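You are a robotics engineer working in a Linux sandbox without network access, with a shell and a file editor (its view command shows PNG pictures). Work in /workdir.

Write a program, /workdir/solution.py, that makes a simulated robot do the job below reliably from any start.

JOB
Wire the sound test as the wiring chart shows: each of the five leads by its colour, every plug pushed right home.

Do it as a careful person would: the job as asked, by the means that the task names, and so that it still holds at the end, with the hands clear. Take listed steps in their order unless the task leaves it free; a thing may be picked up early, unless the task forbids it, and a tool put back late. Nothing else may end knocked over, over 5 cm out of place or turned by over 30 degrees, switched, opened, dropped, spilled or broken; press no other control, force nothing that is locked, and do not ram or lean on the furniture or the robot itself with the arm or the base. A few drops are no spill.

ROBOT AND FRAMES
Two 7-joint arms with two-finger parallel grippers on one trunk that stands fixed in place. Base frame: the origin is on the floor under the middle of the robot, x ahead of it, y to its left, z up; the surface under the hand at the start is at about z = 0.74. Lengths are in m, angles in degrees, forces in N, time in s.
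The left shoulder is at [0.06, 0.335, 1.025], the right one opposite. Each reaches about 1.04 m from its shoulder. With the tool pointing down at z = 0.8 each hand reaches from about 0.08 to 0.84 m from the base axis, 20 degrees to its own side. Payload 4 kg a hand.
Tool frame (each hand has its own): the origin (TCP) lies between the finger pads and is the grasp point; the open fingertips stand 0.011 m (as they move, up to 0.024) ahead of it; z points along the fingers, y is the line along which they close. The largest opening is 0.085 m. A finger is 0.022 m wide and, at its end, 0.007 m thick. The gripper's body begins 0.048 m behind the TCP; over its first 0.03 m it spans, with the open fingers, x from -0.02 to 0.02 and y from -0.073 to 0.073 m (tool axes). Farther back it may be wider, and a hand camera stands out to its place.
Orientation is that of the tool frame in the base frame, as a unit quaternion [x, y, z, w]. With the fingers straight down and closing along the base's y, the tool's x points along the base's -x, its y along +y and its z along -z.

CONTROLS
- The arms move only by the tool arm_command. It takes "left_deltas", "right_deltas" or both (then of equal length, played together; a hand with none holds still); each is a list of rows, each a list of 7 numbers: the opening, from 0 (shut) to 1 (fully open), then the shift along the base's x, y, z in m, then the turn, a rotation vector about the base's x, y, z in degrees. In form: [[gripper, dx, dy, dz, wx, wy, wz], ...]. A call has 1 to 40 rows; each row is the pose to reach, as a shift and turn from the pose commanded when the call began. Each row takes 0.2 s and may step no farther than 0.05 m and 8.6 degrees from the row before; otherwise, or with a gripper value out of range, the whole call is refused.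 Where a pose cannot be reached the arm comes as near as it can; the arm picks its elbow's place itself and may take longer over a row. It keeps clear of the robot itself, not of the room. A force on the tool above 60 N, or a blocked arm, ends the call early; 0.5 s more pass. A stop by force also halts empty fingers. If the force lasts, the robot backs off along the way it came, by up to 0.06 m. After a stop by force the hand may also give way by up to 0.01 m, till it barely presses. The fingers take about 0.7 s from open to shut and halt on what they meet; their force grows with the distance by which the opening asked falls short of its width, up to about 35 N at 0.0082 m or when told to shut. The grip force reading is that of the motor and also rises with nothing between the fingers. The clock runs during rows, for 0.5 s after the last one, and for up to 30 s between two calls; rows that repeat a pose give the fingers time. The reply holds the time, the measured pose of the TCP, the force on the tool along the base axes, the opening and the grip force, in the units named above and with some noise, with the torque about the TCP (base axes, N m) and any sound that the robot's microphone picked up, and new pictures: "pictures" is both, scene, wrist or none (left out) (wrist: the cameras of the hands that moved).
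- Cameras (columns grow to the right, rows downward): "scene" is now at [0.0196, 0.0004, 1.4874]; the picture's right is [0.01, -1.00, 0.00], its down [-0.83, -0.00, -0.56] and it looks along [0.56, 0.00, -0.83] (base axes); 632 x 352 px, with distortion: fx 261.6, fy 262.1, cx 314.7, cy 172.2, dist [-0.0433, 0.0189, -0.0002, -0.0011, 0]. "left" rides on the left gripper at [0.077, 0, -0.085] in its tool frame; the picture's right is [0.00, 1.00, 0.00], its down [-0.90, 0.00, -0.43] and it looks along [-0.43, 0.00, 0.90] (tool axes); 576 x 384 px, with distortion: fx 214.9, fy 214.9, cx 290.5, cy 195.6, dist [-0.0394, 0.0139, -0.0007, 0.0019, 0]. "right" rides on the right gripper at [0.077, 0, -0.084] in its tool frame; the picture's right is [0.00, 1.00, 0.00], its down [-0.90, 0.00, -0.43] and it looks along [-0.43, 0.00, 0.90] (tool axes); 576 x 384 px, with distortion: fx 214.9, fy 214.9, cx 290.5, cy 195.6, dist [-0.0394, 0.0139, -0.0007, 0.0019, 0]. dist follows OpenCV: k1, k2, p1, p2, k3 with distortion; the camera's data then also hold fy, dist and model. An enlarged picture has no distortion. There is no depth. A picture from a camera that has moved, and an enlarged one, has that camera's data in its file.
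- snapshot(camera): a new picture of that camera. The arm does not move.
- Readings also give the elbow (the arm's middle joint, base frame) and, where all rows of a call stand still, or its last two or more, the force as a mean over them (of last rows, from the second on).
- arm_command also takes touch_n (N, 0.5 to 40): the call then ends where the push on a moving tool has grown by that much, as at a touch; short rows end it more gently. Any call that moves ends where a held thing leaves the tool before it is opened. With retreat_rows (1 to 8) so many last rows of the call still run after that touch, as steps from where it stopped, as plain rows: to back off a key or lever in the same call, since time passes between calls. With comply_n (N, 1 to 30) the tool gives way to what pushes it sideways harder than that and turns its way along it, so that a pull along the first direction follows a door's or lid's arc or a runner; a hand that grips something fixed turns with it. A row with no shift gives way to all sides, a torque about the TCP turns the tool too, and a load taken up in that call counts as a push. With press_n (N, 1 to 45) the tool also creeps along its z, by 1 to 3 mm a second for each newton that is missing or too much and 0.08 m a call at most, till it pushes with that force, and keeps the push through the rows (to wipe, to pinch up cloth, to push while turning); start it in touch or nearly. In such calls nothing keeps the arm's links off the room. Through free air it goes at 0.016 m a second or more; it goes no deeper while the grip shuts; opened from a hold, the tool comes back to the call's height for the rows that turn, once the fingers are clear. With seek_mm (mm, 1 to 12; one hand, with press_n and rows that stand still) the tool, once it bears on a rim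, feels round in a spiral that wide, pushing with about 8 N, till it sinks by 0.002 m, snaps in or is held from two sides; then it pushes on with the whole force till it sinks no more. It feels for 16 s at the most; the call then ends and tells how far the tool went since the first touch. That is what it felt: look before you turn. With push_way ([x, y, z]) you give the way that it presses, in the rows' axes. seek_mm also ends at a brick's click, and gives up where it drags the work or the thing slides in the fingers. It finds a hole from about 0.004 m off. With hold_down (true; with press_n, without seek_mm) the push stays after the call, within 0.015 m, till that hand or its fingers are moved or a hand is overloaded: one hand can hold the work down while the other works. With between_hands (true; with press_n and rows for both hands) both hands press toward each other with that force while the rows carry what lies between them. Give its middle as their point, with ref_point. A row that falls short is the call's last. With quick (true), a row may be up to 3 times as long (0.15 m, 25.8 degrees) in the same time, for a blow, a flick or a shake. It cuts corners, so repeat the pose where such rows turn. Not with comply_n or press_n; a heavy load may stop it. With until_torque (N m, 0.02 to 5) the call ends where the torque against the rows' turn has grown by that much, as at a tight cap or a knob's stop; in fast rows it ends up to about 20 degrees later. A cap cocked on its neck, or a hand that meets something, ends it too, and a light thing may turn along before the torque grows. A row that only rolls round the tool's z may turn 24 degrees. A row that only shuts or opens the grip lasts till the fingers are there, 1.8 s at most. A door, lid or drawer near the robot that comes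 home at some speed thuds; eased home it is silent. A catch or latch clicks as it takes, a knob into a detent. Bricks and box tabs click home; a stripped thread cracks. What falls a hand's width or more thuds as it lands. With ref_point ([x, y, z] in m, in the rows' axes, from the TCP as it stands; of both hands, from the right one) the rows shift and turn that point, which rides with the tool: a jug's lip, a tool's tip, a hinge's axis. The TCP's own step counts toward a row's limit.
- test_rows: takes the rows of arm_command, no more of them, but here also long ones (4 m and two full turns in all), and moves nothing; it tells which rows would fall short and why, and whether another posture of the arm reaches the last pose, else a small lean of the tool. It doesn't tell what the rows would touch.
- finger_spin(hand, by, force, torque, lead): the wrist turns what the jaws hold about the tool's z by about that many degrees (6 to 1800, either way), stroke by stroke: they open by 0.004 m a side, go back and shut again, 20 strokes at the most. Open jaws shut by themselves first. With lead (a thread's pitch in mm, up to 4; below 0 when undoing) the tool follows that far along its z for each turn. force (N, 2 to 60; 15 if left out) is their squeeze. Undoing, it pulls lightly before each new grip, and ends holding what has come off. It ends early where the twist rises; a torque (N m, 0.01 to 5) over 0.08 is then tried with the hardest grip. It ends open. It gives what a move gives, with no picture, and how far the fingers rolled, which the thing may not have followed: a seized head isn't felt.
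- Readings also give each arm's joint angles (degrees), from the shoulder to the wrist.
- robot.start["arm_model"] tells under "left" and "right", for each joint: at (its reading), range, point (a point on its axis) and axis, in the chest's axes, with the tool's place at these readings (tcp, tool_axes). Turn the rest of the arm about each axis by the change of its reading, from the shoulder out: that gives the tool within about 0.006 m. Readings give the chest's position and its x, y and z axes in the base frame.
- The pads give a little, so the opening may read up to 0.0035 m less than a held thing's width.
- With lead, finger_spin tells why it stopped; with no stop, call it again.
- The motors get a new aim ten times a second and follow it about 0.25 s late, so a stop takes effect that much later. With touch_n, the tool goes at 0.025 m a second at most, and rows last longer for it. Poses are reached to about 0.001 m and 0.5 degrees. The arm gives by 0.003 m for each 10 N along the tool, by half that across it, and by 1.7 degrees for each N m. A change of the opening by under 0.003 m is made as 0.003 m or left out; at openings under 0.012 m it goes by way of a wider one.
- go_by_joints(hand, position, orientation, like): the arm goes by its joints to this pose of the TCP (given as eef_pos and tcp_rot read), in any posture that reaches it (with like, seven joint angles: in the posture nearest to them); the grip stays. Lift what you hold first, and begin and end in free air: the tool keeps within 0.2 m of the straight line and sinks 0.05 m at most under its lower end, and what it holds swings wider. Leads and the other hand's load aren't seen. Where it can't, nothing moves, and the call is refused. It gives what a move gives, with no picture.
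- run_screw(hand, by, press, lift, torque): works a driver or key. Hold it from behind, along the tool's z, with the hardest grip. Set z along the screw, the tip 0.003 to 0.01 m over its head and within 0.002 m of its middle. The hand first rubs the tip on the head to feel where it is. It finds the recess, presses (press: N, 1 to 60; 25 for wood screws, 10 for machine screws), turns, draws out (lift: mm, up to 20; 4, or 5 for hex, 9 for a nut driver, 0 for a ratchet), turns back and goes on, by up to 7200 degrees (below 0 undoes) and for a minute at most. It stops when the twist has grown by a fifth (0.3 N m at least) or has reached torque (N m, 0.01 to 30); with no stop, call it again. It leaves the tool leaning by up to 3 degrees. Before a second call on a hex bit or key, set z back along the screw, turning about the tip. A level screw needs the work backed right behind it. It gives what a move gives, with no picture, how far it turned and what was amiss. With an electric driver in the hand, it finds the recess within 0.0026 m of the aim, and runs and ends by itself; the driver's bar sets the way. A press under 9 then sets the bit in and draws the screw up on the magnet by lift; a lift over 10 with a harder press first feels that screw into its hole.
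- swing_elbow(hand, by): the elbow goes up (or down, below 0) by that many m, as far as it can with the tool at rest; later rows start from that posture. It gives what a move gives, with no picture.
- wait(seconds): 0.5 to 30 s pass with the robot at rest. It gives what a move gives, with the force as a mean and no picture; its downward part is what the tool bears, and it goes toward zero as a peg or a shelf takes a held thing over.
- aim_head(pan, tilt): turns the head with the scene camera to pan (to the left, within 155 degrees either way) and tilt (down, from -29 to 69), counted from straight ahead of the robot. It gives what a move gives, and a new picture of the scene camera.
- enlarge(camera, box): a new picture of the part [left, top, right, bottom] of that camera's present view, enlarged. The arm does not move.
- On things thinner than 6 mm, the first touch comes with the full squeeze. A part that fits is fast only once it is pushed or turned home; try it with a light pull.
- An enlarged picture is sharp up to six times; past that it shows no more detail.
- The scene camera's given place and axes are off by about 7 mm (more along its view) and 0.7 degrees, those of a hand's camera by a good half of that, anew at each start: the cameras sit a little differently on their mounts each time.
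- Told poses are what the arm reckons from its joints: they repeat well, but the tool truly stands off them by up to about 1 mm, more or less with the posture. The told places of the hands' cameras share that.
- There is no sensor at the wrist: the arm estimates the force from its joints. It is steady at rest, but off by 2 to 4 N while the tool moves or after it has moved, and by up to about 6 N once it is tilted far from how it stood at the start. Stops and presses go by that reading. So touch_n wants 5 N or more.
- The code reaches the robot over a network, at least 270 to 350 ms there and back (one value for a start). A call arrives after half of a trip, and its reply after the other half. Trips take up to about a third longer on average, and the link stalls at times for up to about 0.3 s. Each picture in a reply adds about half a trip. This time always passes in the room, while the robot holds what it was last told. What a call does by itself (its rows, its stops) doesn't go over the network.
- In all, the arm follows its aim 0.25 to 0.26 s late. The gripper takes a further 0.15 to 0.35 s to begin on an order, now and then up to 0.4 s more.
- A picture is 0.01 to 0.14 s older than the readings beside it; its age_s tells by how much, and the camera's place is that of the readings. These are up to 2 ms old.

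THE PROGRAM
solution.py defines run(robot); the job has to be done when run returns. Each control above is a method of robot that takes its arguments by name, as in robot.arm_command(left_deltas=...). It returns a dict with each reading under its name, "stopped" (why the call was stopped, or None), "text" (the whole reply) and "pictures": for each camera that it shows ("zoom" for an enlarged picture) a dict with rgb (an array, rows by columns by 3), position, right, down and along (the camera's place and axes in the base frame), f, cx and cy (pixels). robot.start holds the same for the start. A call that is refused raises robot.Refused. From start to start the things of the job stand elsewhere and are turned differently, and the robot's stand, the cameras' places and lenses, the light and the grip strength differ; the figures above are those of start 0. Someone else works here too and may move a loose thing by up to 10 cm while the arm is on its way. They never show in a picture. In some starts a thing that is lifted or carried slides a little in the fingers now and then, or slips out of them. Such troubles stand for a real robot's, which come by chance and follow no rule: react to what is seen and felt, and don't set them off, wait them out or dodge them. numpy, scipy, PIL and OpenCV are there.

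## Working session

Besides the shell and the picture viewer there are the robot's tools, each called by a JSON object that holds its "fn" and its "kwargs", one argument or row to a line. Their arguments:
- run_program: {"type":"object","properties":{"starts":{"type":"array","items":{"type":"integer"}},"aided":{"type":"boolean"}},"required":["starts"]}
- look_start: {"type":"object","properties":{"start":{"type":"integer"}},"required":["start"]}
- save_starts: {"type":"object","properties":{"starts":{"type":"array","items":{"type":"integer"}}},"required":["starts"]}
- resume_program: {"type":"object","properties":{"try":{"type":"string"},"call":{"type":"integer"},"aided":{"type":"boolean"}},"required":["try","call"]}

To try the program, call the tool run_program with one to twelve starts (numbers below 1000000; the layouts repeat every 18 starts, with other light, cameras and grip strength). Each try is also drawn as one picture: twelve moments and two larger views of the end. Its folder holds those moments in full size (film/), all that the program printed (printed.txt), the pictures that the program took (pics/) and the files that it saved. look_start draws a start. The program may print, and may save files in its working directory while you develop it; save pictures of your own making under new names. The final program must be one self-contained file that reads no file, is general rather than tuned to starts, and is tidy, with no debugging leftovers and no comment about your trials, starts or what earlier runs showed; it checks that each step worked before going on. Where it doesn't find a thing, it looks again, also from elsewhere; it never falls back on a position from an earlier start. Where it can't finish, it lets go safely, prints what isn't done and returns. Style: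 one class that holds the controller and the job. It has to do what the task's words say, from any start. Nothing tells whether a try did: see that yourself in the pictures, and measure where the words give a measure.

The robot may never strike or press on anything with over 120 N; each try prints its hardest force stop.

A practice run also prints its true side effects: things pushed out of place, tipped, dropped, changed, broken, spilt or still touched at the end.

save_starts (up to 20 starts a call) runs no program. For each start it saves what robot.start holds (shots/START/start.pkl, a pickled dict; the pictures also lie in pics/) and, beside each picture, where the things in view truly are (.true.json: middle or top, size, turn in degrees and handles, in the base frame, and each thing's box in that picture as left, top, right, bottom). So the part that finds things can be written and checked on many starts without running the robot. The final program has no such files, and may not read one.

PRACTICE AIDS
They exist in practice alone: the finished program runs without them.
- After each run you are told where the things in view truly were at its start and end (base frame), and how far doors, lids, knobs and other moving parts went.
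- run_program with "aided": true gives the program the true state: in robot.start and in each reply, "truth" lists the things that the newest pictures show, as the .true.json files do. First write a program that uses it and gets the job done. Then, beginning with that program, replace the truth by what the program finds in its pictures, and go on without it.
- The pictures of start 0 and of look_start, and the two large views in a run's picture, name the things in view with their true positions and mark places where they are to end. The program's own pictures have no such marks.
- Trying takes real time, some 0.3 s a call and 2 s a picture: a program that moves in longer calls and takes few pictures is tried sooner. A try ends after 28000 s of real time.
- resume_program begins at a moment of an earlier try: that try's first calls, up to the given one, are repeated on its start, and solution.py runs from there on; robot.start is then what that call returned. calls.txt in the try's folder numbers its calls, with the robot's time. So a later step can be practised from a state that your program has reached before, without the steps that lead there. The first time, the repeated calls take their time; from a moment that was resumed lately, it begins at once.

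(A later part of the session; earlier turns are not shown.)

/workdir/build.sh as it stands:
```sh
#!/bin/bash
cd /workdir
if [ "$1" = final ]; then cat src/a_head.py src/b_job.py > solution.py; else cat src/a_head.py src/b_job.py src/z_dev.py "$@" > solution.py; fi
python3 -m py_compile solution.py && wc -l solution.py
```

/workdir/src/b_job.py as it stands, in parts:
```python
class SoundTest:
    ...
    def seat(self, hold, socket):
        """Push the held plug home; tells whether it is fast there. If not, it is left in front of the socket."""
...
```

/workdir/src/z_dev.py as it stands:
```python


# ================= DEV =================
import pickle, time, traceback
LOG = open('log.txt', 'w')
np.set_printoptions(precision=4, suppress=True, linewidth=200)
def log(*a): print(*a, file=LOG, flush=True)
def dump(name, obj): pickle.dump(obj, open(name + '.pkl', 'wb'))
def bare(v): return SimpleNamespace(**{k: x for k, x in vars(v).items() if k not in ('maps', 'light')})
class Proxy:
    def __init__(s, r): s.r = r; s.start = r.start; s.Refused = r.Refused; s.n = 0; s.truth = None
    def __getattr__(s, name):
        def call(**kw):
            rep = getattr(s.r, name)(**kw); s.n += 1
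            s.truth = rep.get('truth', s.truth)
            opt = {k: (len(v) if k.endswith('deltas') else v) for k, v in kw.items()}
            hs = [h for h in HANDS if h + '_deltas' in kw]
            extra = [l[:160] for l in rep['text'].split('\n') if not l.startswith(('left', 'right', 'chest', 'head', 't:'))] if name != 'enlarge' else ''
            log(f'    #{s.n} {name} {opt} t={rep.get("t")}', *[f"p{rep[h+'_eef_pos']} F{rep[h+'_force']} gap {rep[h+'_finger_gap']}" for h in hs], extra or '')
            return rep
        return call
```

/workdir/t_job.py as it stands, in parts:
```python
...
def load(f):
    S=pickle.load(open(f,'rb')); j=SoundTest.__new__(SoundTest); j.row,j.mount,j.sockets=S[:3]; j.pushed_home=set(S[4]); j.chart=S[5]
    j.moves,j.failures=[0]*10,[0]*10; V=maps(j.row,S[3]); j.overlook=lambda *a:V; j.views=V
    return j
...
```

```bash
cd /workdir && grep -n -B12 -A8 "SEAT black 1" runs/014_start26/log.txt | cut -c1-420 | sed -n 1,75p
```

```text
91-    #71 enlarge {'camera': 'left', 'box': [243, 139, 345, 219]} t=None 
92-FIT black mid [0.5218 0.2781 0.7459] moved [-0.7  0.1 -0.6] rot [ 0.7  2.1 -3.3] match 0.97 true-est [ 0.3 -0.6  1.1] yaw 8.0 tilt 90
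93-    #72 arm_command {'left_deltas': 5} t=157.4 p[0.5074, 0.2763, 0.8131] F[0.4, 0.8, -1.3] gap 0.0259 
94-    #73 arm_command {'left_deltas': 12, 'touch_n': 8} t=160.6 p[0.5163, 0.2772, 0.7667] F[1.0, 2.5, -0.4] gap 0.0259 
95-    #74 arm_command {'left_deltas': 1} t=162.2 p[0.5164, 0.2773, 0.7668] F[1.7, 1.8, -0.6] gap 0.0137 
96-PICK left ok shift=-2 yaw=9 seats=True offset=0.0 gap=26.0 entry=None tips=1.5 spare=41.0 room=41.0 
97-    #75 arm_command {'left_deltas': 13} t=165.5 p[0.569, 0.2201, 0.7993] F[-1.9, -0.3, -3.7] gap 0.0137 
98-    #76 enlarge {'camera': 'left', 'box': [247, 175, 343, 292]} t=None 
99-HOLD True match 0.78 slid [ 1.8  0.4 -1.8] tilt 2.6 [-3.1  0.4 23.6] true-est [-0.9 -0.5  2.2] yaw 0.0 tilt 92
100-    #77 arm_command {'left_deltas': 5} t=168.4 p[0.5823, 0.2194, 0.8012] F[0.5, 1.3, -3.1] gap 0.0137 
101-    #78 arm_command {'left_deltas': 5, 'press_n': 22, 'seek_mm': 4, 'push_way': [0.9999999832890234, -0.0001828167196174404, 0.0]} t=172.0 p[0.5978, 0.2196, 0.8014] F[-2.6, 1.2, -3.1] gap 0.0137 ['the left tool went since the first touch: [0.0073, -0.0003, 0.0009]', 'stopped in row 5 (left hand): it sank and bears again, or is held from two sides; the commanded pose is now the measured one']
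102-    #79 arm_command {'left_deltas': 3} t=173.3 p[0.5976, 0.2197, 0.8013] F[1.6, 0.8, -3.6] gap 0.0137 
103:SEAT black 1 snap False short 2.5 follows 0.2 off [-2.5 -0.   0.1]
104-    #80 arm_command {'left_deltas': 9} t=175.9 p[0.5664, 0.2194, 0.8011] F[1.7, 1.3, -1.8] gap 0.0137 
105-    #81 enlarge {'camera': 'left', 'box': [247, 174, 343, 294]} t=None 
106-HOLD True match 0.81 slid [ 0.9 -0.1 -0.4] tilt 1.0 [-3.9  0.3 24.1] true-est [-2.  -0.6  3.1] yaw 0.0 tilt 89
107-    #82 arm_command {'left_deltas': 6} t=179.0 p[0.5819, 0.2197, 0.8019] F[-1.0, 0.9, -2.9] gap 0.0137 
108-    #83 arm_command {'left_deltas': 5, 'press_n': 30, 'seek_mm': 4, 'push_way': [0.9999999832890234, -0.0001828167196174404, 0.0]} t=182.6 p[0.5967, 0.2199, 0.8018] F[-4.2, 1.7, -4.2] gap 0.0137 ['the left tool went since the first touch: [0.0052, 0.0002, 0.0002]', 'stopped in row 5 (left hand): it sank and bears again, or is held from two sides; the commanded pose is now the measured one']
109-    #84 arm_command {'left_deltas': 3} t=184.0 p[0.5966, 0.2199, 0.8018] F[0.0, 1.3, -4.4] gap 0.0137 
110:SEAT black 1 snap False short 3.3 follows 0.1 off [-3.3  0.2 -0.1]
111-    #85 arm_command {'left_deltas': 9} t=186.6 p[0.5662, 0.2198, 0.8019] F[-0.4, -0.4, -3.2] gap 0.0137 
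112-    #86 arm_command {'left_deltas': 9} t=189.2 p[0.5341, 0.2266, 0.7896] F[1.0, 0.9, -3.0] gap 0.0137 
113-    #87 arm_command {'left_deltas': 7, 'touch_n': 6} t=191.4 p[0.5343, 0.2269, 0.7699] F[0.7, -0.7, -2.1] gap 0.0137 
114-    #88 arm_command {'left_deltas': 1} t=192.8 p[0.5342, 0.2265, 0.77] F[-0.5, -1.3, -1.9] gap 0.0223 
115-    #89 arm_command {'left_deltas': 6} t=194.8 p[0.525, 0.2264, 0.8345] F[-0.2, 0.1, -1.9] gap 0.0223 
116-    #90 arm_command {'left_deltas': 9} t=197.3 p[0.4714, 0.3451, 1.0003] F[-1.7, 3.4, -2.2] gap 0.0847 
117-    #91 enlarge {'camera': 'scene', 'box': [185, 222, 461, 308]} t=None 
118-    #92 enlarge {'camera': 'left', 'box': [128, 54, 422, 247]} t=None 
--
123-    #95 enlarge {'camera': 'left', 'box': [243, 139, 345, 218]} t=None 
124-FIT black mid [0.5405 0.2279 0.7457] moved [ 0.1  0.8 -0.8] rot [ 0.   2.7 -0.5] match 0.97 true-est [ 0.5 -0.1  1.3] yaw 4.0 tilt 90
125-    #96 arm_command {'left_deltas': 5} t=205.5 p[0.5262, 0.227, 0.8125] F[0.9, -0.1, -3.0] gap 0.0264 
126-    #97 arm_command {'left_deltas': 12, 'touch_n': 8} t=208.7 p[0.5349, 0.2282, 0.7671] F[0.7, 3.1, -3.0] gap 0.0264 
127-    #98 arm_command {'left_deltas': 1} t=210.3 p[0.5349, 0.228, 0.7673] F[0.1, 3.0, -2.4] gap 0.0137 
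128-PICK left ok shift=-2 yaw=4 seats=True offset=0.0 gap=26.0 entry=None tips=1.5 spare=26.6 room=41.0 
129-    #99 arm_command {'left_deltas': 10} t=213.1 p[0.5685, 0.2199, 0.7996] F[-1.4, 0.6, -1.9] gap 0.0137 
130-    #100 enlarge {'camera': 'left', 'box': [247, 175, 343, 290]} t=None 
131-HOLD True match 0.79 slid [ 1.2  0.6 -0.8] tilt 3.7 [-2.6  0.6 23.2] true-est [-1.3 -0.5  2.4] yaw 0.0 tilt 93
132-    #101 arm_command {'left_deltas': 5} t=215.9 p[0.5822, 0.2195, 0.8009] F[-2.0, 0.2, -2.4] gap 0.0137 
133-    #102 arm_command {'left_deltas': 5, 'press_n': 22, 'seek_mm': 4, 'push_way': [0.9999999832890234, -0.0001828167196174404, 0.0]} t=219.3 p[0.5986, 0.2199, 0.8021] F[-3.5, 0.5, -2.0] gap 0.0137 ['the left tool went since the first touch: [0.0072, 0.0, 0.0007]', 'stopped in row 5 (left hand): it sank and bears again, or is held from two sides; the commanded pose is now the measured one']
134-    #103 arm_command {'left_deltas': 3} t=220.7 p[0.5984, 0.2199, 0.802] F[1.0, 0.2, -3.3] gap 0.0137 
135:SEAT black 1 snap False short 2.1 follows 0.2 off [-2.1  0.4  1.1]
136-    #104 arm_command {'left_deltas': 9} t=223.3 p[0.5669, 0.2196, 0.8008] F[1.6, 1.7, -2.0] gap 0.0137 
137-    #105 enlarge {'camera': 'left', 'box': [248, 173, 344, 294]} t=None 
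138-HOLD True match 0.82 slid [ 0.8 -0.2 -1.3] tilt 0.4 [-3.3  0.4 24.6] true-est [-1.9  0.   3. ] yaw 0.0 tilt 89
139-    #106 arm_command {'left_deltas': 6} t=226.3 p[0.5822, 0.2191, 0.8018] F[0.1, 1.8, -3.5] gap 0.0137 
140-    #107 arm_command {'left_deltas': 5, 'press_n': 30, 'seek_mm': 4, 'push_way': [0.9999999832890234, -0.0001828167196174404, 0.0]} t=229.8 p[0.5971, 0.2195, 0.8024] F[-0.9, 1.0, -3.4] gap 0.0137 ['the left tool went since the first touch: [0.0055, -0.0004, 0.0005]', 'stopped in row 5 (left hand): it sank and bears again, or is held from two sides; the commanded pose is now the measured one']
141-    #108 arm_command {'left_deltas': 3} t=231.2 p[0.5969, 0.2195, 0.8023] F[2.9, 0.8, -3.6] gap 0.0137 
142:SEAT black 1 snap False short 3.2 follows 0.2 off [-3.2 -0.1 -0. ]
143-    #109 arm_command {'left_deltas': 9} t=233.7 p[0.5665, 0.2197, 0.8025] F[0.4, 1.7, -2.8] gap 0.0137 
144-    #110 arm_command {'left_deltas': 9} t=236.3 p[0.5343, 0.2269, 0.7896] F[0.4, 1.1, -2.7] gap 0.0137 
145-    #111 arm_command {'left_deltas': 7, 'touch_n': 6} t=238.5 p[0.5351, 0.2265, 0.771] F[0.9, 1.6, -1.4] gap 0.0137 
146-    #112 arm_command {'left_deltas': 1} t=239.7 p[0.5347, 0.2266, 0.7709] F[-0.7, 1.5, -1.7] gap 0.0223 
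147-    #113 arm_command {'left_deltas': 6} t=241.7 p[0.5261, 0.2264, 0.8343] F[0.6, 2.5, -3.0] gap 0.0223 
148-    #114 arm_command {'left_deltas': 9} t=244.3 p[0.4702, 0.3453, 1.0003] F[-1.3, 0.9, -2.2] gap 0.0852 
149-    #115 enlarge {'camera': 'scene', 'box': [185, 222, 461, 308]} t=None 
150-    #116 enlarge {'camera': 'left', 'box': [129, 55, 422, 248]} t=None 
--
393-    #296 enlarge {'camera': 'left', 'box': [243, 139, 346, 218]} t=None 
394-FIT black mid [0.5212 0.193  0.7457] moved [ 0.5  1.9 -0.8] rot [ 0.3  2.4 -0.3] match 0.97 true-est [-0.1 -0.8  1.3] yaw -4.0 tilt 90
395-    #297 arm_command {'left_deltas': 5} t=579.9 p[0.507, 0.1944, 0.8128] F[1.2, 0.2, -3.4] gap 0.0257 
396-    #298 arm_command {'left_deltas': 12, 'touch_n': 8} t=583.1 p[0.5158, 0.1933, 0.7673] F[-1.3, 1.6, -1.4] gap 0.0257 
397-    #299 arm_command {'left_deltas': 1} t=584.7 p[0.5158, 0.1933, 0.7676] F[-0.8, 1.8, -1.7] gap 0.0137 
398-PICK left ok shift=-2 yaw=-4 seats=True offset=0.0 gap=26.0 entry=None tips=1.5 spare=41.0 room=36.4 
399-    #300 arm_command {'left_deltas': 12} t=587.9 p[0.5686, 0.2201, 0.8] F[-0.7, 1.0, -3.4] gap 0.0137 
400-    #301 enlarge {'camera': 'left', 'box': [247, 174, 343, 290]} t=None 
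401-HOLD True match 0.76 slid [ 1.3  0.4 -0.4] tilt 2.5 [-2.6  0.4 23.2] true-est [-1.1 -0.5  2.1] yaw 0.0 tilt 92
402-    #302 arm_command {'left_deltas': 5} t=590.8 p[0.5826, 0.219, 0.8008] F[-0.1, -0.2, -1.7] gap 0.0137 
403-    #303 arm_command {'left_deltas': 5, 'press_n': 22, 'seek_mm': 4, 'push_way': [0.9999999832890234, -0.0001828167196174404, 0.0]} t=594.7 p[0.6025, 0.2197, 0.8016] F[-3.1, 0.5, -5.0] gap 0.0137 ['the left tool went since the first touch: [0.0115, -0.0001, 0.0011]', 'heard: snap', 'stopped in row 5 (left hand): it sank and bears again, or is held from two sides; the commanded pose is now the measured one']
404-    #304 arm_command {'left_deltas': 3} t=596.0 p[0.6024, 0.2197, 0.8016] F[1.9, -0.2, -6.2] gap 0.0137 
405:SEAT black 1 snap True short -1.8 follows 0.1 off [1.8 0.1 0.6]
406-    #305 arm_command {'left_deltas': 1} t=597.5 p[0.6006, 0.2196, 0.8018] F[-0.4, 0.5, -4.2] gap 0.0223 
407-    #306 arm_command {'left_deltas': 5} t=599.2 p[0.5961, 0.2192, 0.8417] F[-0.3, -0.2, -2.1] gap 0.0223 
408-    #307 arm_command {'left_deltas': 8} t=601.6 p[0.4712, 0.3444, 0.9997] F[-0.5, 2.5, -3.2] gap 0.0852 
409-    #308 enlarge {'camera': 'scene', 'box': [185, 222, 461, 308]} t=None 
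```

```bash
cd /workdir && grep -n -A32 "def seat" tmp/sol_009.py; grep -h -B3 "SEAT black" runs/009_start*/log.txt runs/008*/log.txt | grep -v "^--" | grep "press_n\|SEAT" | sed 's/push_way[^}]*}//' | cut -c1-260
```

```text
868:    def seat(self, hand, hold, socket):
869-        """Push the held plug home; tells whether it is fast there. If not, it is left in front of the socket."""
870-        yaw, inward = self.row[2], heading(self.row[2])
871-        home = self.sockets[hand][socket] - HALF_LENGTH * inward
872-        before = home - (PIN[hold.colour] + 0.016) * inward
873-        if not self.carry(hand, hold, before, yaw):
874-            return False
875-        for force in (22, 30):
876-            if not self.check_hold(hand, hold):
877-                return False
878-            self.move(hand, self.held_level(hold, before + 0.014 * inward, yaw), step=0.005)
879-            if not self.holds_plug(hand):
880-                return False
881-            snapped = "snap" in self.command({hand: np.zeros((5, 7))}, press_n=force, seek_mm=4, push_way=inward.tolist())["text"]
882-            at = self.pose(hand)[0]
883-            short = (self.held_level(hold, home, yaw)[0] - at) @ inward
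884-            self.command({hand: np.tile([0, *(-0.0025 * inward), 0, 0, 0], (3, 1))})
885-            follows = (at - self.pose(hand)[0]) @ inward
886-            log('SEAT', hold.colour, socket, 'snap', snapped, 'short', round(short * 1000, 1), 'follows', round(follows * 1000, 1), 'off', np.round((at - self.held_level(hold, home, yaw)[0]) * 1000, 1))
887-            if snapped and follows < 0.0016 and short < 0.003:
888-                return True
889-            at, axes = self.pose(hand)
890-            self.move(hand, (at - inward * max(0.008, PIN[hold.colour] + 0.008 - short), axes),
891-                      self.held_level(hold, before, yaw), step=0.005)
892-            if not self.holds_plug(hand):
893-                return False
894-        return False
895-
896-    # ------------------------------------------------------------ the job
897-
898-    def wire(self):
899-        self.prepare()
900-        for _ in range(20):
    #90 arm_command {'left_deltas': 5, 'press_n': 22, 'seek_mm': 4, ' t=182.5 p[0.6029, 0.0949, 0.8012] F[-0.2, 1.5, -0.6] gap 0.0135 ['the left tool went since the first touch: [0.011, -0.0003, 0.001]', 'heard: snap', 'stopped in row 5 (left hand): it sank an
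SEAT black 2 snap True short -1.1 follows 0.1 off [1.1 0.  0.9]
    #106 arm_command {'left_deltas': 5, 'press_n': 22, 'seek_mm': 4, ' t=212.6 p[0.6022, 0.1697, 0.8012] F[-0.7, 0.6, -1.2] gap 0.0135 ['the left tool went since the first touch: [0.0115, -0.0003, 0.0018]', 'heard: snap', 'stopped in row 5 (left hand): it sank
SEAT black 1 snap True short -1.0 follows 0.0 off [1.  0.  1.9]
    #167 arm_command {'left_deltas': 5, 'press_n': 22, 'seek_mm': 4, ' t=319.9 p[0.5544, 0.1955, 0.8011] F[-2.1, 0.7, -0.8] gap 0.0136 ['the left tool went since the first touch: [0.0116, 0.0, 0.0016]', 'heard: snap', 'stopped in row 5 (left hand): it sank and
SEAT black 2 snap True short -0.5 follows 0.1 off [0.5 0.5 1.5]
    #183 arm_command {'left_deltas': 5, 'press_n': 22, 'seek_mm': 4, ' t=348.4 p[0.5543, 0.271, 0.8018] F[-2.8, -0.5, -0.7] gap 0.0136 ['the left tool went since the first touch: [0.0118, 0.0002, 0.0015]', 'heard: snap', 'stopped in row 5 (left hand): it sank 
SEAT black 1 snap True short 0.1 follows 0.1 off [-0.1  0.6  1.9]
    #93 arm_command {'left_deltas': 5, 'press_n': 22, 'seek_mm': 4, ' t=192.5 p[0.5024, 0.0947, 0.8007] F[-0.6, -0.4, -0.3] gap 0.0137 ['the left tool went since the first touch: [0.0127, -0.0002, 0.0019]', 'heard: snap', 'stopped in row 5 (left hand): it sank
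SEAT black 2 snap True short -0.8 follows 0.1 off [0.8 0.4 1.9]
    #228 arm_command {'left_deltas': 5, 'press_n': 22, 'seek_mm': 4, ' t=459.7 p[0.4829, 0.1672, 0.7934] F[-8.7, 2.7, -2.7] gap 0.0137 ['the left tool went since the first touch: [0.0004, -0.0012, 0.0008]']
SEAT black 1 snap False short 19.2 follows 0.4 off [-19.2  -1.3   1.3]
    #248 arm_command {'left_deltas': 5, 'press_n': 22, 'seek_mm': 4, ' t=508.5 p[0.4803, 0.1693, 0.7956] F[-8.5, 3.0, 0.5] gap 0.0137 ['the left tool went since the first touch: [0.0006, -0.0001, 0.0003]']
SEAT black 1 snap False short 17.6 follows 0.2 off [-17.6  -0.3   0.6]
    #253 arm_command {'left_deltas': 5, 'press_n': 30, 'seek_mm': 4, ' t=519.3 p[0.4992, 0.1697, 0.7984] F[-2.4, 0.8, -1.2] gap 0.0137 ['the left tool went since the first touch: [0.019, -0.0001, 0.0013]', 'heard: snap', 'stopped in row 5 (left hand): it sank 
SEAT black 1 snap True short -6.3 follows 0.1 off [6.3 0.1 1.9]
    #171 arm_command {'left_deltas': 5, 'press_n': 22, 'seek_mm': 4, ' t=342.0 p[0.5519, 0.146, 0.801] F[-0.8, 0.2, 0.6] gap 0.0136 ['the left tool went since the first touch: [0.0118, -0.0001, 0.002]', 'heard: snap', 'stopped in row 5 (left hand): it sank and
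SEAT black 2 snap True short -0.4 follows 0.0 off [0.4 0.  2. ]
    #187 arm_command {'left_deltas': 5, 'press_n': 22, 'seek_mm': 4, ' t=371.4 p[0.5519, 0.2207, 0.8015] F[-0.4, -0.7, 0.1] gap 0.0136 ['the left tool went since the first touch: [0.0115, 0.0, 0.0019]', 'heard: snap', 'stopped in row 5 (left hand): it sank and
SEAT black 1 snap True short -0.6 follows 0.1 off [ 0.6 -0.3  2.2]
    #109 arm_command {'left_deltas': 5, 'press_n': 22, 'seek_mm': 5, ' t=232.5 p[0.6048, 0.2209, 0.8002] F[0.3, 1.0, -0.8] gap 0.0136 ['the left tool went since the first touch: [0.0183, -0.0006, -0.0018]', 'heard: snap', 'stopped in row 5 (left hand): it sank
SEAT black 1 snap True short -5.2 follows 0.1 off [ 5.2058 -0.2361 -2.2418]
    #191 arm_command {'left_deltas': 5, 'press_n': 22, 'seek_mm': 5, ' t=427.9 p[0.6039, 0.1462, 0.8007] F[-1.5, 1.4, 0.3] gap 0.0136 ['the left tool went since the first touch: [0.0176, -0.0001, -0.0031]', 'heard: snap', 'stopped in row 5 (left hand): it sank
SEAT black 2 snap True short -4.3 follows 0.0 off [ 4.3467 -0.1124 -2.9031]
```

```bash
cd /workdir && cat > t_seat.py <<'E'
import re,sys,collections
rows=[]
for d in sys.argv[1:]:
    L=open(d+'/log.txt').read().split('\n'); hold=''; tprev=0
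    for i,l in enumerate(L):
        if l.startswith('HOLD'): hold=l
        m=re.search(r' t=([\d.]+)',l)
        if 'seek_mm' in l:
            f=re.search(r"'press_n': (\d+)",l)[1]; w=re.search(r'touch: \[(.*?)\]',l); dur=float(m[1])-tprev
            why=re.search(r'stopped in [^:]*: ([^;]*)',l); why=why[1][:25] if why else ''
        if m: tprev=float(m[1])
        if l.startswith('SEAT'):
            x=l.split(); te=re.search(r'true-est (\[.*?\]) yaw (\S+) tilt (\S+)',hold)
            rows.append((d[-2:],x[1],x[2],x[4],f,'short',x[6],'went',[round(float(a)*1000,1) for a in w[1].split(',')] if w else None,round(dur,1),te.groups() if te else '',why if 'it sank and' not in why else ''))
c=collections.Counter((r[1],r[2],r[4],r[3]) for r in rows)
for k in sorted(c): print(k,c[k],end='; ')
print()
import pickle; pickle.dump(rows,open('tmp/seat.pkl','wb'))
E
python3 t_seat.py runs/014_start*; python3 - <<'E'
import pickle
R=pickle.load(open('/workdir/tmp/seat.pkl','rb'))
import collections
for s in sorted({r[0] for r in R}):
    print(s,' '.join(f"{r[2]}/{r[4]}:{r[3][0]}{r[6]}" for r in R if r[0]==s and r[1]=='black')[:400])
for r in R:
    if r[1]!='black' and r[3]=='False': print(r)
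E
```

```text
('black', '1', '22', 'False') 49; ('black', '1', '22', 'True') 6; ('black', '1', '30', 'False') 45; ('black', '1', '30', 'True') 4; ('black', '2', '22', 'False') 50; ('black', '2', '22', 'True') 8; ('black', '2', '30', 'False') 49; ('black', '2', '30', 'True') 1; ('blue', '5', '22', 'False') 1; ('blue', '5', '22', 'True') 11; ('blue', '5', '30', 'True') 1; ('blue', '6', '22', 'True') 11; ('green', '7', '22', 'False') 1; ('green', '7', '22', 'True') 10; ('green', '7', '30', 'True') 1; ('green', '9', '22', 'False') 1; ('green', '9', '22', 'True') 11; ('green', '9', '30', 'True') 1; ('red', '0', '22', 'False') 1; ('red', '0', '22', 'True') 11; ('red', '0', '30', 'False') 1; ('red', '3', '22', 'False') 1; ('red', '3', '22', 'True') 11; ('red', '3', '30', 'True') 1; ('yellow', '4', '22', 'False') 1; ('yellow', '4', '22', 'True') 10; ('yellow', '4', '30', 'True') 1; ('yellow', '8', '22', 'True') 12; 
23 1/22:F2.9 1/30:F-1.9 2/22:F3.4 2/30:T-7.9 1/22:F2.6 1/30:F-3.4 1/22:F3.4 1/30:T-7.5
24 2/22:T-3.4 1/22:F2.7 1/30:F-1.6 1/22:F2.3 1/30:F-2.2 1/22:F2.6 1/30:F-2.5 1/22:F3.2 1/30:F-2.5 1/22:F2.9 1/30:F-3.4 1/22:F2.6 1/30:T-10.1
25 2/22:F1.9 2/30:F-1.3 1/22:F3.0 1/30:F3.7 1/22:F3.2 1/30:F-0.9 2/22:F2.5 2/30:F3.0 1/22:F3.1 1/30:F3.3 2/22:F1.9 2/30:F1.3 1/22:F2.1 1/30:F-3.7 2/22:F3.6 2/30:F3.6 1/22:F2.5 1/30:T-6.1 2/22:F3.2 2/30:F3.1 2/22:F2.6 2/30:F2.3 2/22:F3.4 2/30:F3.0 2/22:T-4.1
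26 2/22:T-0.9 1/22:F2.5 1/30:F3.3 1/22:F2.1 1/30:F3.2 1/22:T-1.8
27 1/22:T-1.4 2/22:F1.6 2/30:F3.2 2/22:T-0.9
28 1/22:F3.4 1/30:F3.4 1/22:F4.1 1/30:F4.2 2/22:F4.6 2/30:F4.0 2/22:F4.0 2/30:F3.4 1/22:F3.8 1/30:F4.3 2/22:F4.0 2/30:F3.6 1/22:F4.0 1/30:F4.1 2/22:F4.4 2/30:F4.0 2/22:F3.4 2/30:F4.5 1/22:F4.1 1/30:F4.6 1/22:F3.4 1/30:F3.9 2/22:F3.6 2/30:F4.1 2/22:F3.9 2/30:F3.9 1/22:F4.0 1/30:F4.0 1/22:F4.4 1/30:F3.7 2/22:F4.2 2/30:F3.9
29 1/22:T-1.0 2/22:T-1.6
30 1/22:F3.6 1/30:F-3.4 2/22:F3.0 2/30:F-2.2 1/22:F2.8 1/30:F-4.5 2/22:F1.9 2/30:F-3.8 1/22:F3.8 1/30:F-2.3 2/22:F3.6 2/30:F-4.5 1/22:F1.7 1/30:F-3.2 1/22:T-1.8
31 1/22:F2.0 1/30:F1.1 1/22:F2.1 1/30:F3.2 2/22:F3.5 2/30:F3.2 2/22:F3.3 2/30:F3.2 2/22:F2.8 2/30:F2.8 1/22:F3.1 1/30:F3.0 1/22:F2.7 1/30:F2.6 2/22:F1.5 2/30:F3.4 1/22:F3.3 1/30:F2.4 1/22:F2.9 1/30:F3.2 2/22:F2.1 2/30:F2.7 2/22:F3.1 2/30:F3.6 1/22:F3.0 1/30:F1.2 1/22:F3.6 1/30:F2.3 2/22:F3.6 2/30:F3.6 2/22:F3.2 2/30:F3.3 1/22:F2.3 1/30:F2.9 1/22:F3.5 1/30:F3.2 2/22:F3.0 2/30:F3.1 2/22:F3.5 2/30:F2.8 
32 1/22:F2.6 1/30:F2.8 1/22:F3.7 1/30:F3.5 2/22:F2.5 2/30:F3.2 2/22:F3.7 2/30:F3.4 2/22:T-1.6 1/22:T-1.6
33 2/22:F2.9 2/30:F4.1 1/22:T-1.3 2/22:F4.2 2/30:F4.0 2/22:F3.0 2/30:F3.6 2/22:F3.6 2/30:F2.4 2/22:F3.6 2/30:F3.7 2/22:F3.4 2/30:F3.4 2/22:F3.7 2/30:F2.7 2/22:F4.7 2/30:F3.1 2/22:T-1.5
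34 1/22:F3.0 1/30:F3.1 2/22:F2.7 2/30:F-0.5 2/22:F2.4 2/30:F-0.7 1/22:F3.0 1/30:F2.7 1/22:F3.2 1/30:F3.5 2/22:F2.9 2/30:F2.5 1/22:F3.4 1/30:F3.8 2/22:F4.0 2/30:F2.8 1/22:F3.3 1/30:F2.1 1/22:F3.5 1/30:F2.6 2/22:F2.6 2/30:F3.7 2/22:F2.8 2/30:F3.6 1/22:F3.9 1/30:T-5.5 2/22:F3.6 2/30:F2.8 2/22:F2.9 2/30:F1.9 2/22:F3.2 2/30:F3.0 2/22:F3.2 2/30:F-0.1 2/22:T-4.0
('28', 'red', '3', 'False', '22', 'short', '2.3', 'went', [7.5, -0.5, 1.0], 3.5, ('[-1.6 -0.1 -1.5]', '0.0', '93'), '')
('28', 'red', '0', 'False', '22', 'short', '4.4', 'went', [7.4, 0.0, 1.0], 3.5, ('[-0.4  0.2 -3. ]', '0.0', '79'), '')
('28', 'red', '0', 'False', '30', 'short', '5.0', 'went', [5.5, -0.1, 0.8], 3.4, ('[-0.4  0.3 -2.8]', '0.0', '88'), '')
('33', 'green', '9', 'False', '22', 'short', '2.3', 'went', [5.4, 0.0, 1.0], 3.5, ('[-1.5 -1.2  1.1]', '0.0', '94'), '')
('33', 'yellow', '4', 'False', '22', 'short', '2.3', 'went', [5.0, 0.4, 0.9], 3.7, ('[-2.7 -1.6  1.3]', '0.0', '91'), '')
('33', 'green', '7', 'False', '22', 'short', '2.4', 'went', [5.3, 0.2, 0.9], 3.3, ('[-1.7 -1.1  1. ]', '0.0', '91'), '')
('34', 'blue', '5', 'False', '22', 'short', '2.0', 'went', [7.0, -0.2, 1.2], 3.5, ('[-2.3 -1.3 -0.8]', '0.0', '92'), '')
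```

```bash
cd /workdir && python3 - <<'E'
import pickle,re,numpy as np,collections
R=pickle.load(open('/workdir/tmp/seat.pkl','rb'))
D=collections.defaultdict(list)
for r in R:
    if r[9]: D[(r[1]=='black',r[3],r[4])].append([float(x) for x in r[9][0][1:-1].split()]+[float(r[9][2])-90]+r[8:9][0:0].__class__().__class__().__len__()*[0] if False else [float(x) for x in r[9][0][1:-1].split()]+[float(r[9][2])-90]+r[8])
for k,v in D.items(): v=np.array(v); print(k,len(v),v.mean(0).round(1),v.std(0).round(1))
E
for s in 31 28 24; do grep -n -m1 -B3 "SEAT black" runs/014_start$s/log.txt | cut -c1-150; done
```

```text
239-    #181 arm_command {'left_deltas': 5} t=361.6 p[0.5336, 0.2198, 0.801] F[-0.1, -0.6, -0.7] gap 0.0136 
240-    #182 arm_command {'left_deltas': 5, 'press_n': 22, 'seek_mm': 4, 'push_way': [0.9999999793606406, 0.00020317164763149968, 0.0]} t=365.0 p[0.54
241-    #183 arm_command {'left_deltas': 3} t=366.4 p[0.5497, 0.2202, 0.8011] F[1.8, -1.0, -2.1] gap 0.0136 
242:SEAT black 1 snap False short 2.0 follows 0.2 off [-2.   0.2 -0.1]
169-    #128 arm_command {'left_deltas': 6} t=267.1 p[0.6352, 0.1695, 0.802] F[0.4, -0.3, -0.6] gap 0.0136 
170-    #129 arm_command {'left_deltas': 5, 'press_n': 22, 'seek_mm': 4, 'push_way': [0.9999998089638572, -0.0006181199309665556, 0.0]} t=270.5 p[0.64
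171-    #130 arm_command {'left_deltas': 3} t=271.9 p[0.6493, 0.1697, 0.8027] F[2.6, -0.8, -2.6] gap 0.0136 
172:SEAT black 1 snap False short 3.4 follows 0.2 off [-3.4  0.5 -0.4]
33-    #28 arm_command {'left_deltas': 5} t=65.0 p[0.5337, 0.145, 0.8029] F[2.5, -0.2, 0.7] gap 0.0136 
34-    #29 arm_command {'left_deltas': 5, 'press_n': 22, 'seek_mm': 4, 'push_way': [0.9999999712496622, 0.000239792983006835, 0.0]} t=79.7 p[0.5553, 0
35-    #30 arm_command {'left_deltas': 3} t=81.1 p[0.5552, 0.1449, 0.801] F[5.6, -0.7, -1.7] gap 0.0136 
36:SEAT black 2 snap True short -3.4 follows 0.1 off [ 3.4 -0.3 -1.6]Traceback (most recent call last):
  File "<stdin>", line 5, in <module>
TypeError: 'float' object is not subscriptable
```

```bash
cd /workdir && cat > t_seat2.py <<'E'
import pickle,re,numpy as np,collections
R=pickle.load(open('/workdir/tmp/seat.pkl','rb'))
D=collections.defaultdict(list)
for r in R:
    if r[10] and r[8]: D[(r[1] if r[1] in('black','red') else 'other',r[3],r[4])].append([float(x) for x in r[10][0][1:-1].split()]+[float(r[10][2])-90]+r[8]+[r[9]])
print('true-est xyz, tilt, went xyz, dur')
for k,v in sorted(D.items()): v=np.array(v); print(k,len(v),v.mean(0).round(1),v.std(0).round(1))
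E
python3 t_seat2.py
cat > src/y_exp3.py <<'E'
def run(robot):
    px = Proxy(robot); way = [1.0, 0, 0]
    px.wait(seconds=1); log(px.wait(seconds=0.5)['text'])
    for f in (12, 16, 20, 24, 28):
        r = px.arm_command(left_deltas=np.zeros((6, 7)).tolist(), press_n=f, push_way=way)
        log(f, r['left_ft_torque'], r['left_tcp_rot'], [ (t['centre'], t.get('tilt')) for t in px.snapshot(camera='left').get('truth', []) if t['name'] == 'black plug'])
        if 'snap' in r['text']: break
E
./build.sh src/y_dev.py src/y_exp3.py
```

```text
true-est xyz, tilt, went xyz, dur
('black', 'False', '22') 99 [-2.4 -0.6  0.6  1.1  5.6  0.1  0.5  7.5] [0.8 0.6 1.  1.4 1.1 0.5 0.4 5.5]
('black', 'False', '30') 94 [-2.6 -0.7  0.8 -2.3  6.6 -0.1  0.5  5.8] [0.8 0.6 1.1 1.2 2.6 0.2 0.5 3.2]
('black', 'True', '22') 14 [-1.4 -0.4  0.9  1.6 11.5 -0.   0.7  5.5] [0.9 0.7 0.7 4.1 0.3 0.2 0.7 3.9]
('black', 'True', '30') 5 [-2.7 -0.7  1.  -2.  16.5 -0.1 -0.1  6.9] [1.2 0.6 0.9 0.9 1.7 0.3 0.8 2.2]
('other', 'False', '22') 4 [-2.  -1.3  0.7  2.   5.7  0.1  1.   3.5] [0.5 0.2 0.8 1.2 0.8 0.2 0.1 0.1]
('other', 'True', '22') 65 [-0.2 -0.2 -0.6  3.1 10.6  0.1  1.4  3.8] [1.  0.8 1.1 1.5 0.4 0.3 0.3 0.1]
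('other', 'True', '30') 4 [-2.  -1.2  0.1 -1.8 12.   0.2  1.1  4.4] [0.4 0.3 1.2 0.8 0.3 0.3 0.3 0.1]
('red', 'False', '22') 2 [-1.   0.  -2.2 -4.   7.4 -0.2  1.   3.5] [0.6 0.2 0.8 7.  0.  0.2 0.  0. ]
('red', 'False', '30') 1 [-0.4  0.3 -2.8 -2.   5.5 -0.1  0.8  3.4] [0. 0. 0. 0. 0. 0. 0. 0.]
('red', 'True', '22') 22 [ 0.5 -0.5 -1.2  4.  12.7 -0.   1.9  4.8] [0.6 0.7 1.3 3.2 1.2 0.4 0.8 3.1]
('red', 'True', '30') 1 [-1.4 -0.8 -1.7 -1.  11.3 -0.3  1.6  4.1] [0. 0. 0. 0. 0. 0. 0. 0.]
1222 solution.py
```

{"fn": "resume_program", "kwargs": {
  "try": "014_start28",
  "call": 129,
  "aided": true
}}

```text
start 28: the program ran to its end; ended at 286 s after 12 calls; force stops 0; side effects: sw black lead a is still touched; picture: runs/015_start28/film.png
truly, at the start (base frame, m): red lead middle [0.442, 0.064, 0.743]; red plug middle [0.565, 0.094, 0.747], turned -88.0 degrees; red plug middle [0.566, 0.04, 0.747], turned -88.0 degrees; black lead middle [0.411, 0.232, 0.743]; black plug middle [0.527, 0.18, 0.747], turned -127.0 degrees; black plug middle [0.494, 0.137, 0.747], turned -127.0 degrees; yellow lead middle [0.458, -0.164, 0.743]; yellow plug middle [0.58, -0.136, 0.747], turned -90.0 degrees; yellow plug middle [0.58, -0.19, 0.747], turned -90.0 degrees; blue lead middle [0.479, -0.02, 0.743]; blue plug middle [0.602, -0.044, 0.747], turned -113.0 degrees; blue plug middle [0.581, -0.093, 0.747], turned -113.0 degrees; green lead middle [0.458, -0.258, 0.743]; green plug middle [0.58, -0.226, 0.747], turned -88.0 degrees; green plug middle [0.582, -0.28, 0.747], turned -88.0 degrees; pressure peg middle [0.488, -0.5, 0.769], turned -90.0 degrees
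truly, at the end (base frame, m): red lead middle [0.523, 0.004, 0.754]; red plug middle [0.567, 0.101, 0.747], turned -57.0 degrees; red plug middle [0.66, 0.045, 0.78], turned -90.0 degrees; black lead middle [0.5, 0.193, 0.754]; black plug middle [0.655, 0.17, 0.781], turned -90.0 degrees; black plug middle [0.55, 0.137, 0.747], turned -87.0 degrees; yellow lead middle [0.514, -0.06, 0.753]; yellow plug middle [0.659, -0.005, 0.78], turned -90.0 degrees; yellow plug middle [0.584, -0.189, 0.747], turned -123.0 degrees; blue lead middle [0.542, -0.067, 0.76]; blue plug middle [0.659, -0.055, 0.78], turned -90.0 degrees; blue plug middle [0.659, -0.127, 0.78], turned -90.0 degrees; green lead middle [0.507, -0.295, 0.752]; green plug middle [0.58, -0.226, 0.747], turned -88.0 degrees; green plug middle [0.659, -0.31, 0.78], turned -90.0 degrees; pressure peg middle [0.534, -0.5, 0.769], turned -90.0 degrees
```

```bash
cd /workdir && cat runs/015_start28/log.txt | sed 's/push_way[^}]*}//' | cut -c1-330
```

```text
    #1 wait {'seconds': 1} t=272.4 
    #2 wait {'seconds': 0.5} t=273.7 
t: 273.7
left_eef_pos: [0.6493, 0.1698, 0.8027]
left_tcp_rot: [0.001, 0.999, 0.004, 0.052]
left_force: [-1.8, 0.1, -1.7]
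left_mean force: [-1.78, 0.09, -1.63]
left_ft_torque: [-0.27, 0.11, -0.14]
left_finger_gap: 0.0136
left_grasp_force: 43.7
left_joint angles: [-7.0, 61.3, -50.7, 73.7, 53.0, 63.0, 130.7]
left_elbow: [0.4231, 0.382, 1.231]
right_eef_pos: [0.5228, -0.342, 1.0004]
right_tcp_rot: [-0.002, 0.959, 0.284, -0.002]
right_force: [1.8, 0.2, 0.4]
right_mean force: [1.76, 0.16, 0.47]
right_ft_torque: [-0.13, 0.45, 0.26]
right_finger_gap: 0.0853
right_grasp_force: 0.1
right_joint angles: [-58.1, 55.3, -81.5, 82.6, 23.0, 76.6, 163.8]
right_elbow: [0.2312, -0.627, 1.269]
chest position: [-0.0001, 0.0002, 1.0249]
chest axes: [[1.0, 0.0, 0.0], [0.0, 1.0, 0.0], [0.0, 0.0, 1.0]]
head pan, tilt: [0.1, 50.0]
    #3 arm_command {'left_deltas': 6, 'press_n': 12, ' t=275.7 p[0.6495, 0.1697, 0.8029] F[-11.5, 1.4, 1.2] gap 0.0136 
    #4 snapshot {'camera': 'left'} t=None ['taken']
12 [-0.16, 0.12, -0.06] [0.001, 0.999, 0.006, 0.048] [([0.655, 0.17, 0.781], 86), ([0.55, 0.137, 0.747], 90)]
    #5 arm_command {'left_deltas': 6, 'press_n': 16, ' t=278.2 p[0.6496, 0.1697, 0.8029] F[-16.2, 2.3, 3.9] gap 0.0136 
    #6 snapshot {'camera': 'left'} t=None ['taken']
16 [-0.13, 0.13, -0.04] [0.001, 0.999, 0.007, 0.046] [([0.655, 0.17, 0.781], 86), ([0.55, 0.137, 0.747], 90)]
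    #7 arm_command {'left_deltas': 6, 'press_n': 20, ' t=280.7 p[0.6497, 0.1696, 0.8029] F[-20.2, 3.2, 5.2] gap 0.0136 
    #8 snapshot {'camera': 'left'} t=None ['taken']
20 [-0.14, 0.19, -0.02] [0.001, 0.999, 0.008, 0.045] [([0.655, 0.17, 0.782], 86), ([0.55, 0.137, 0.747], 90)]
    #9 arm_command {'left_deltas': 6, 'press_n': 24, ' t=283.1 p[0.6499, 0.1696, 0.8029] F[-23.5, 3.6, 4.7] gap 0.0136 
    #10 snapshot {'camera': 'left'} t=None ['taken']
24 [-0.12, 0.24, -0.01] [0.001, 0.999, 0.008, 0.042] [([0.655, 0.17, 0.782], 86), ([0.55, 0.137, 0.747], 90)]
    #11 arm_command {'left_deltas': 6, 'press_n': 28, ' t=285.6 p[0.6503, 0.1696, 0.8028] F[-27.4, 3.8, 5.6] gap 0.0136 
    #12 snapshot {'camera': 'left'} t=None ['taken']
28 [-0.08, 0.36, 0.05] [0.001, 0.999, 0.009, 0.038] [([0.655, 0.17, 0.781], 86), ([0.55, 0.137, 0.747], 90)]
```

```bash
cd /workdir && cat > src/y_exp3.py <<'E'
def run(robot):
    px = Proxy(robot); way = [1.0, 0, 0]
    def show(r):
        ax = Rotation.from_quat(r['left_tcp_rot']).as_matrix()
        log('pitch %.1f' % np.degrees(np.arcsin(ax[0, 2])), r['left_ft_torque'], [(t['centre'], t.get('tilt'), t['yaw']) for t in px.snapshot(camera='left').get('truth', []) if t['name'] == 'black plug' and t['centre'][2] > .76])
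    show(px.wait(seconds=0.5))
    for k in range(8):
        r = px.arm_command(left_deltas=[[0, 0, 0, 0, 0, -1.0, 0]] * 3, ref_point=[0.030, 0, -0.0225]); show(r)
        r = px.arm_command(left_deltas=np.zeros((6, 7)).tolist(), press_n=18, push_way=way); show(r)
        if 'snap' in r['text']: break
E
./build.sh src/y_dev.py src/y_exp3.py
```

```text
1225 solution.py
```

{"fn": "resume_program", "kwargs": {
  "try": "014_start28",
  "call": 129,
  "aided": true
}}

```text
start 28: the program ran to its end; ended at 307 s after 34 calls; force stops 0; side effects: sw black lead a is still touched; picture: runs/016_start28/film.png
truly, at the start (base frame, m): red lead middle [0.442, 0.064, 0.743]; red plug middle [0.565, 0.094, 0.747], turned -88.0 degrees; red plug middle [0.566, 0.04, 0.747], turned -88.0 degrees; black lead middle [0.411, 0.232, 0.743]; black plug middle [0.527, 0.18, 0.747], turned -127.0 degrees; black plug middle [0.494, 0.137, 0.747], turned -127.0 degrees; yellow lead middle [0.458, -0.164, 0.743]; yellow plug middle [0.58, -0.136, 0.747], turned -90.0 degrees; yellow plug middle [0.58, -0.19, 0.747], turned -90.0 degrees; blue lead middle [0.479, -0.02, 0.743]; blue plug middle [0.602, -0.044, 0.747], turned -113.0 degrees; blue plug middle [0.581, -0.093, 0.747], turned -113.0 degrees; green lead middle [0.458, -0.258, 0.743]; green plug middle [0.58, -0.226, 0.747], turned -88.0 degrees; green plug middle [0.582, -0.28, 0.747], turned -88.0 degrees; pressure peg middle [0.488, -0.5, 0.769], turned -90.0 degrees
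truly, at the end (base frame, m): red lead middle [0.523, 0.004, 0.754]; red plug middle [0.567, 0.101, 0.747], turned -57.0 degrees; red plug middle [0.66, 0.045, 0.78], turned -90.0 degrees; black lead middle [0.503, 0.194, 0.75]; black plug middle [0.66, 0.17, 0.779], turned -90.0 degrees; black plug middle [0.55, 0.137, 0.747], turned -87.0 degrees; yellow lead middle [0.514, -0.06, 0.753]; yellow plug middle [0.659, -0.005, 0.78], turned -90.0 degrees; yellow plug middle [0.584, -0.189, 0.747], turned -123.0 degrees; blue lead middle [0.542, -0.067, 0.76]; blue plug middle [0.659, -0.055, 0.78], turned -90.0 degrees; blue plug middle [0.659, -0.127, 0.78], turned -90.0 degrees; green lead middle [0.507, -0.295, 0.752]; green plug middle [0.58, -0.226, 0.747], turned -88.0 degrees; green plug middle [0.659, -0.31, 0.78], turned -90.0 degrees; pressure peg middle [0.534, -0.5, 0.769], turned -90.0 degrees
```

```bash
cd /workdir && cat runs/016_start28/log.txt | grep -v snapshot | sed 's/{[^}]*}//' | cut -c1-230
```

```text
    #1 wait  t=271.9 
pitch 6.0 [-0.24, 0.1, -0.16] [([0.655, 0.17, 0.781], 87, -90.0)]
    #3 arm_command  t=273.8 p[0.6489, 0.1698, 0.8023] F[-1.2, 0.7, 0.2] gap 0.0136 
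pitch 6.8 [-0.48, 0.37, -0.17] [([0.654, 0.17, 0.781], 88, -90.0)]
    #5 arm_command  t=276.3 p[0.6493, 0.1697, 0.8027] F[-16.9, 3.4, 5.7] gap 0.0136 
pitch 6.0 [-0.38, 0.47, -0.11] [([0.654, 0.17, 0.781], 87, -90.0)]
    #7 arm_command  t=278.1 p[0.6497, 0.1697, 0.8022] F[-14.5, 3.4, 5.1] gap 0.0136 
pitch 7.0 [-0.33, 0.69, -0.1] [([0.655, 0.17, 0.781], 88, -90.0)]
    #9 arm_command  t=280.5 p[0.6505, 0.1695, 0.8023] F[-17.6, 3.8, 6.4] gap 0.0136 
pitch 6.8 [-0.29, 0.7, -0.09] [([0.656, 0.17, 0.781], 88, -90.0)]
    #11 arm_command  t=282.4 p[0.6539, 0.1698, 0.8014] F[-9.4, 2.4, 2.9] gap 0.0136 ['heard: snap']
pitch 8.4 [-0.35, 0.33, -0.03] [([0.66, 0.17, 0.78], 89, -90.0)]
    #13 arm_command  t=284.9 p[0.6541, 0.1697, 0.8015] F[-16.6, 3.6, 5.9] gap 0.0136 
pitch 8.3 [-0.32, 0.3, -0.01] [([0.66, 0.17, 0.78], 89, -90.0)]
    #15 arm_command  t=286.7 p[0.6539, 0.1696, 0.8012] F[-16.6, 3.7, 6.2] gap 0.0136 
pitch 8.9 [-0.27, 0.48, -0.03] [([0.66, 0.17, 0.78], 90, -90.0)]
    #17 arm_command  t=289.2 p[0.6539, 0.1696, 0.8012] F[-18.7, 4.0, 7.2] gap 0.0136 
pitch 8.9 [-0.25, 0.48, -0.04] [([0.66, 0.17, 0.78], 90, -90.0)]
    #19 arm_command  t=291.2 p[0.6536, 0.1695, 0.801] F[-17.5, 3.0, 7.6] gap 0.0136 
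pitch 9.8 [-0.12, 0.65, -0.02] [([0.66, 0.17, 0.78], 90, -90.0)]
    #21 arm_command  t=293.6 p[0.6536, 0.1695, 0.801] F[-19.4, 3.2, 8.4] gap 0.0136 
pitch 9.6 [-0.12, 0.65, -0.02] [([0.66, 0.17, 0.78], 90, -90.0)]
    #23 arm_command  t=295.5 p[0.6533, 0.1695, 0.8006] F[-19.4, 3.4, 8.1] gap 0.0136 
pitch 10.6 [-0.16, 0.62, 0.03] [([0.66, 0.17, 0.779], 91, -90.0)]
    #25 arm_command  t=298.0 p[0.6532, 0.1695, 0.8005] F[-17.4, 2.9, 7.5] gap 0.0136 
pitch 10.6 [-0.19, 0.6, 0.02] [([0.66, 0.17, 0.779], 91, -90.0)]
    #27 arm_command  t=299.8 p[0.6526, 0.1697, 0.7999] F[-17.0, 2.8, 7.8] gap 0.0136 
pitch 11.6 [-0.04, 0.81, 0.06] [([0.66, 0.17, 0.779], 92, -90.0)]
    #29 arm_command  t=302.4 p[0.6526, 0.1697, 0.7999] F[-19.1, 3.2, 8.4] gap 0.0136 
pitch 11.6 [-0.05, 0.8, 0.07] [([0.66, 0.17, 0.779], 92, -90.0)]
    #31 arm_command  t=304.2 p[0.6522, 0.1697, 0.7995] F[-19.1, 3.4, 9.0] gap 0.0136 
pitch 12.4 [-0.09, 0.81, 0.09] [([0.66, 0.17, 0.779], 93, -90.0)]
    #33 arm_command  t=306.7 p[0.6522, 0.1697, 0.7995] F[-17.4, 3.3, 8.6] gap 0.0136 
pitch 12.5 [-0.09, 0.8, 0.07] [([0.66, 0.17, 0.779], 93, -90.0)]
```

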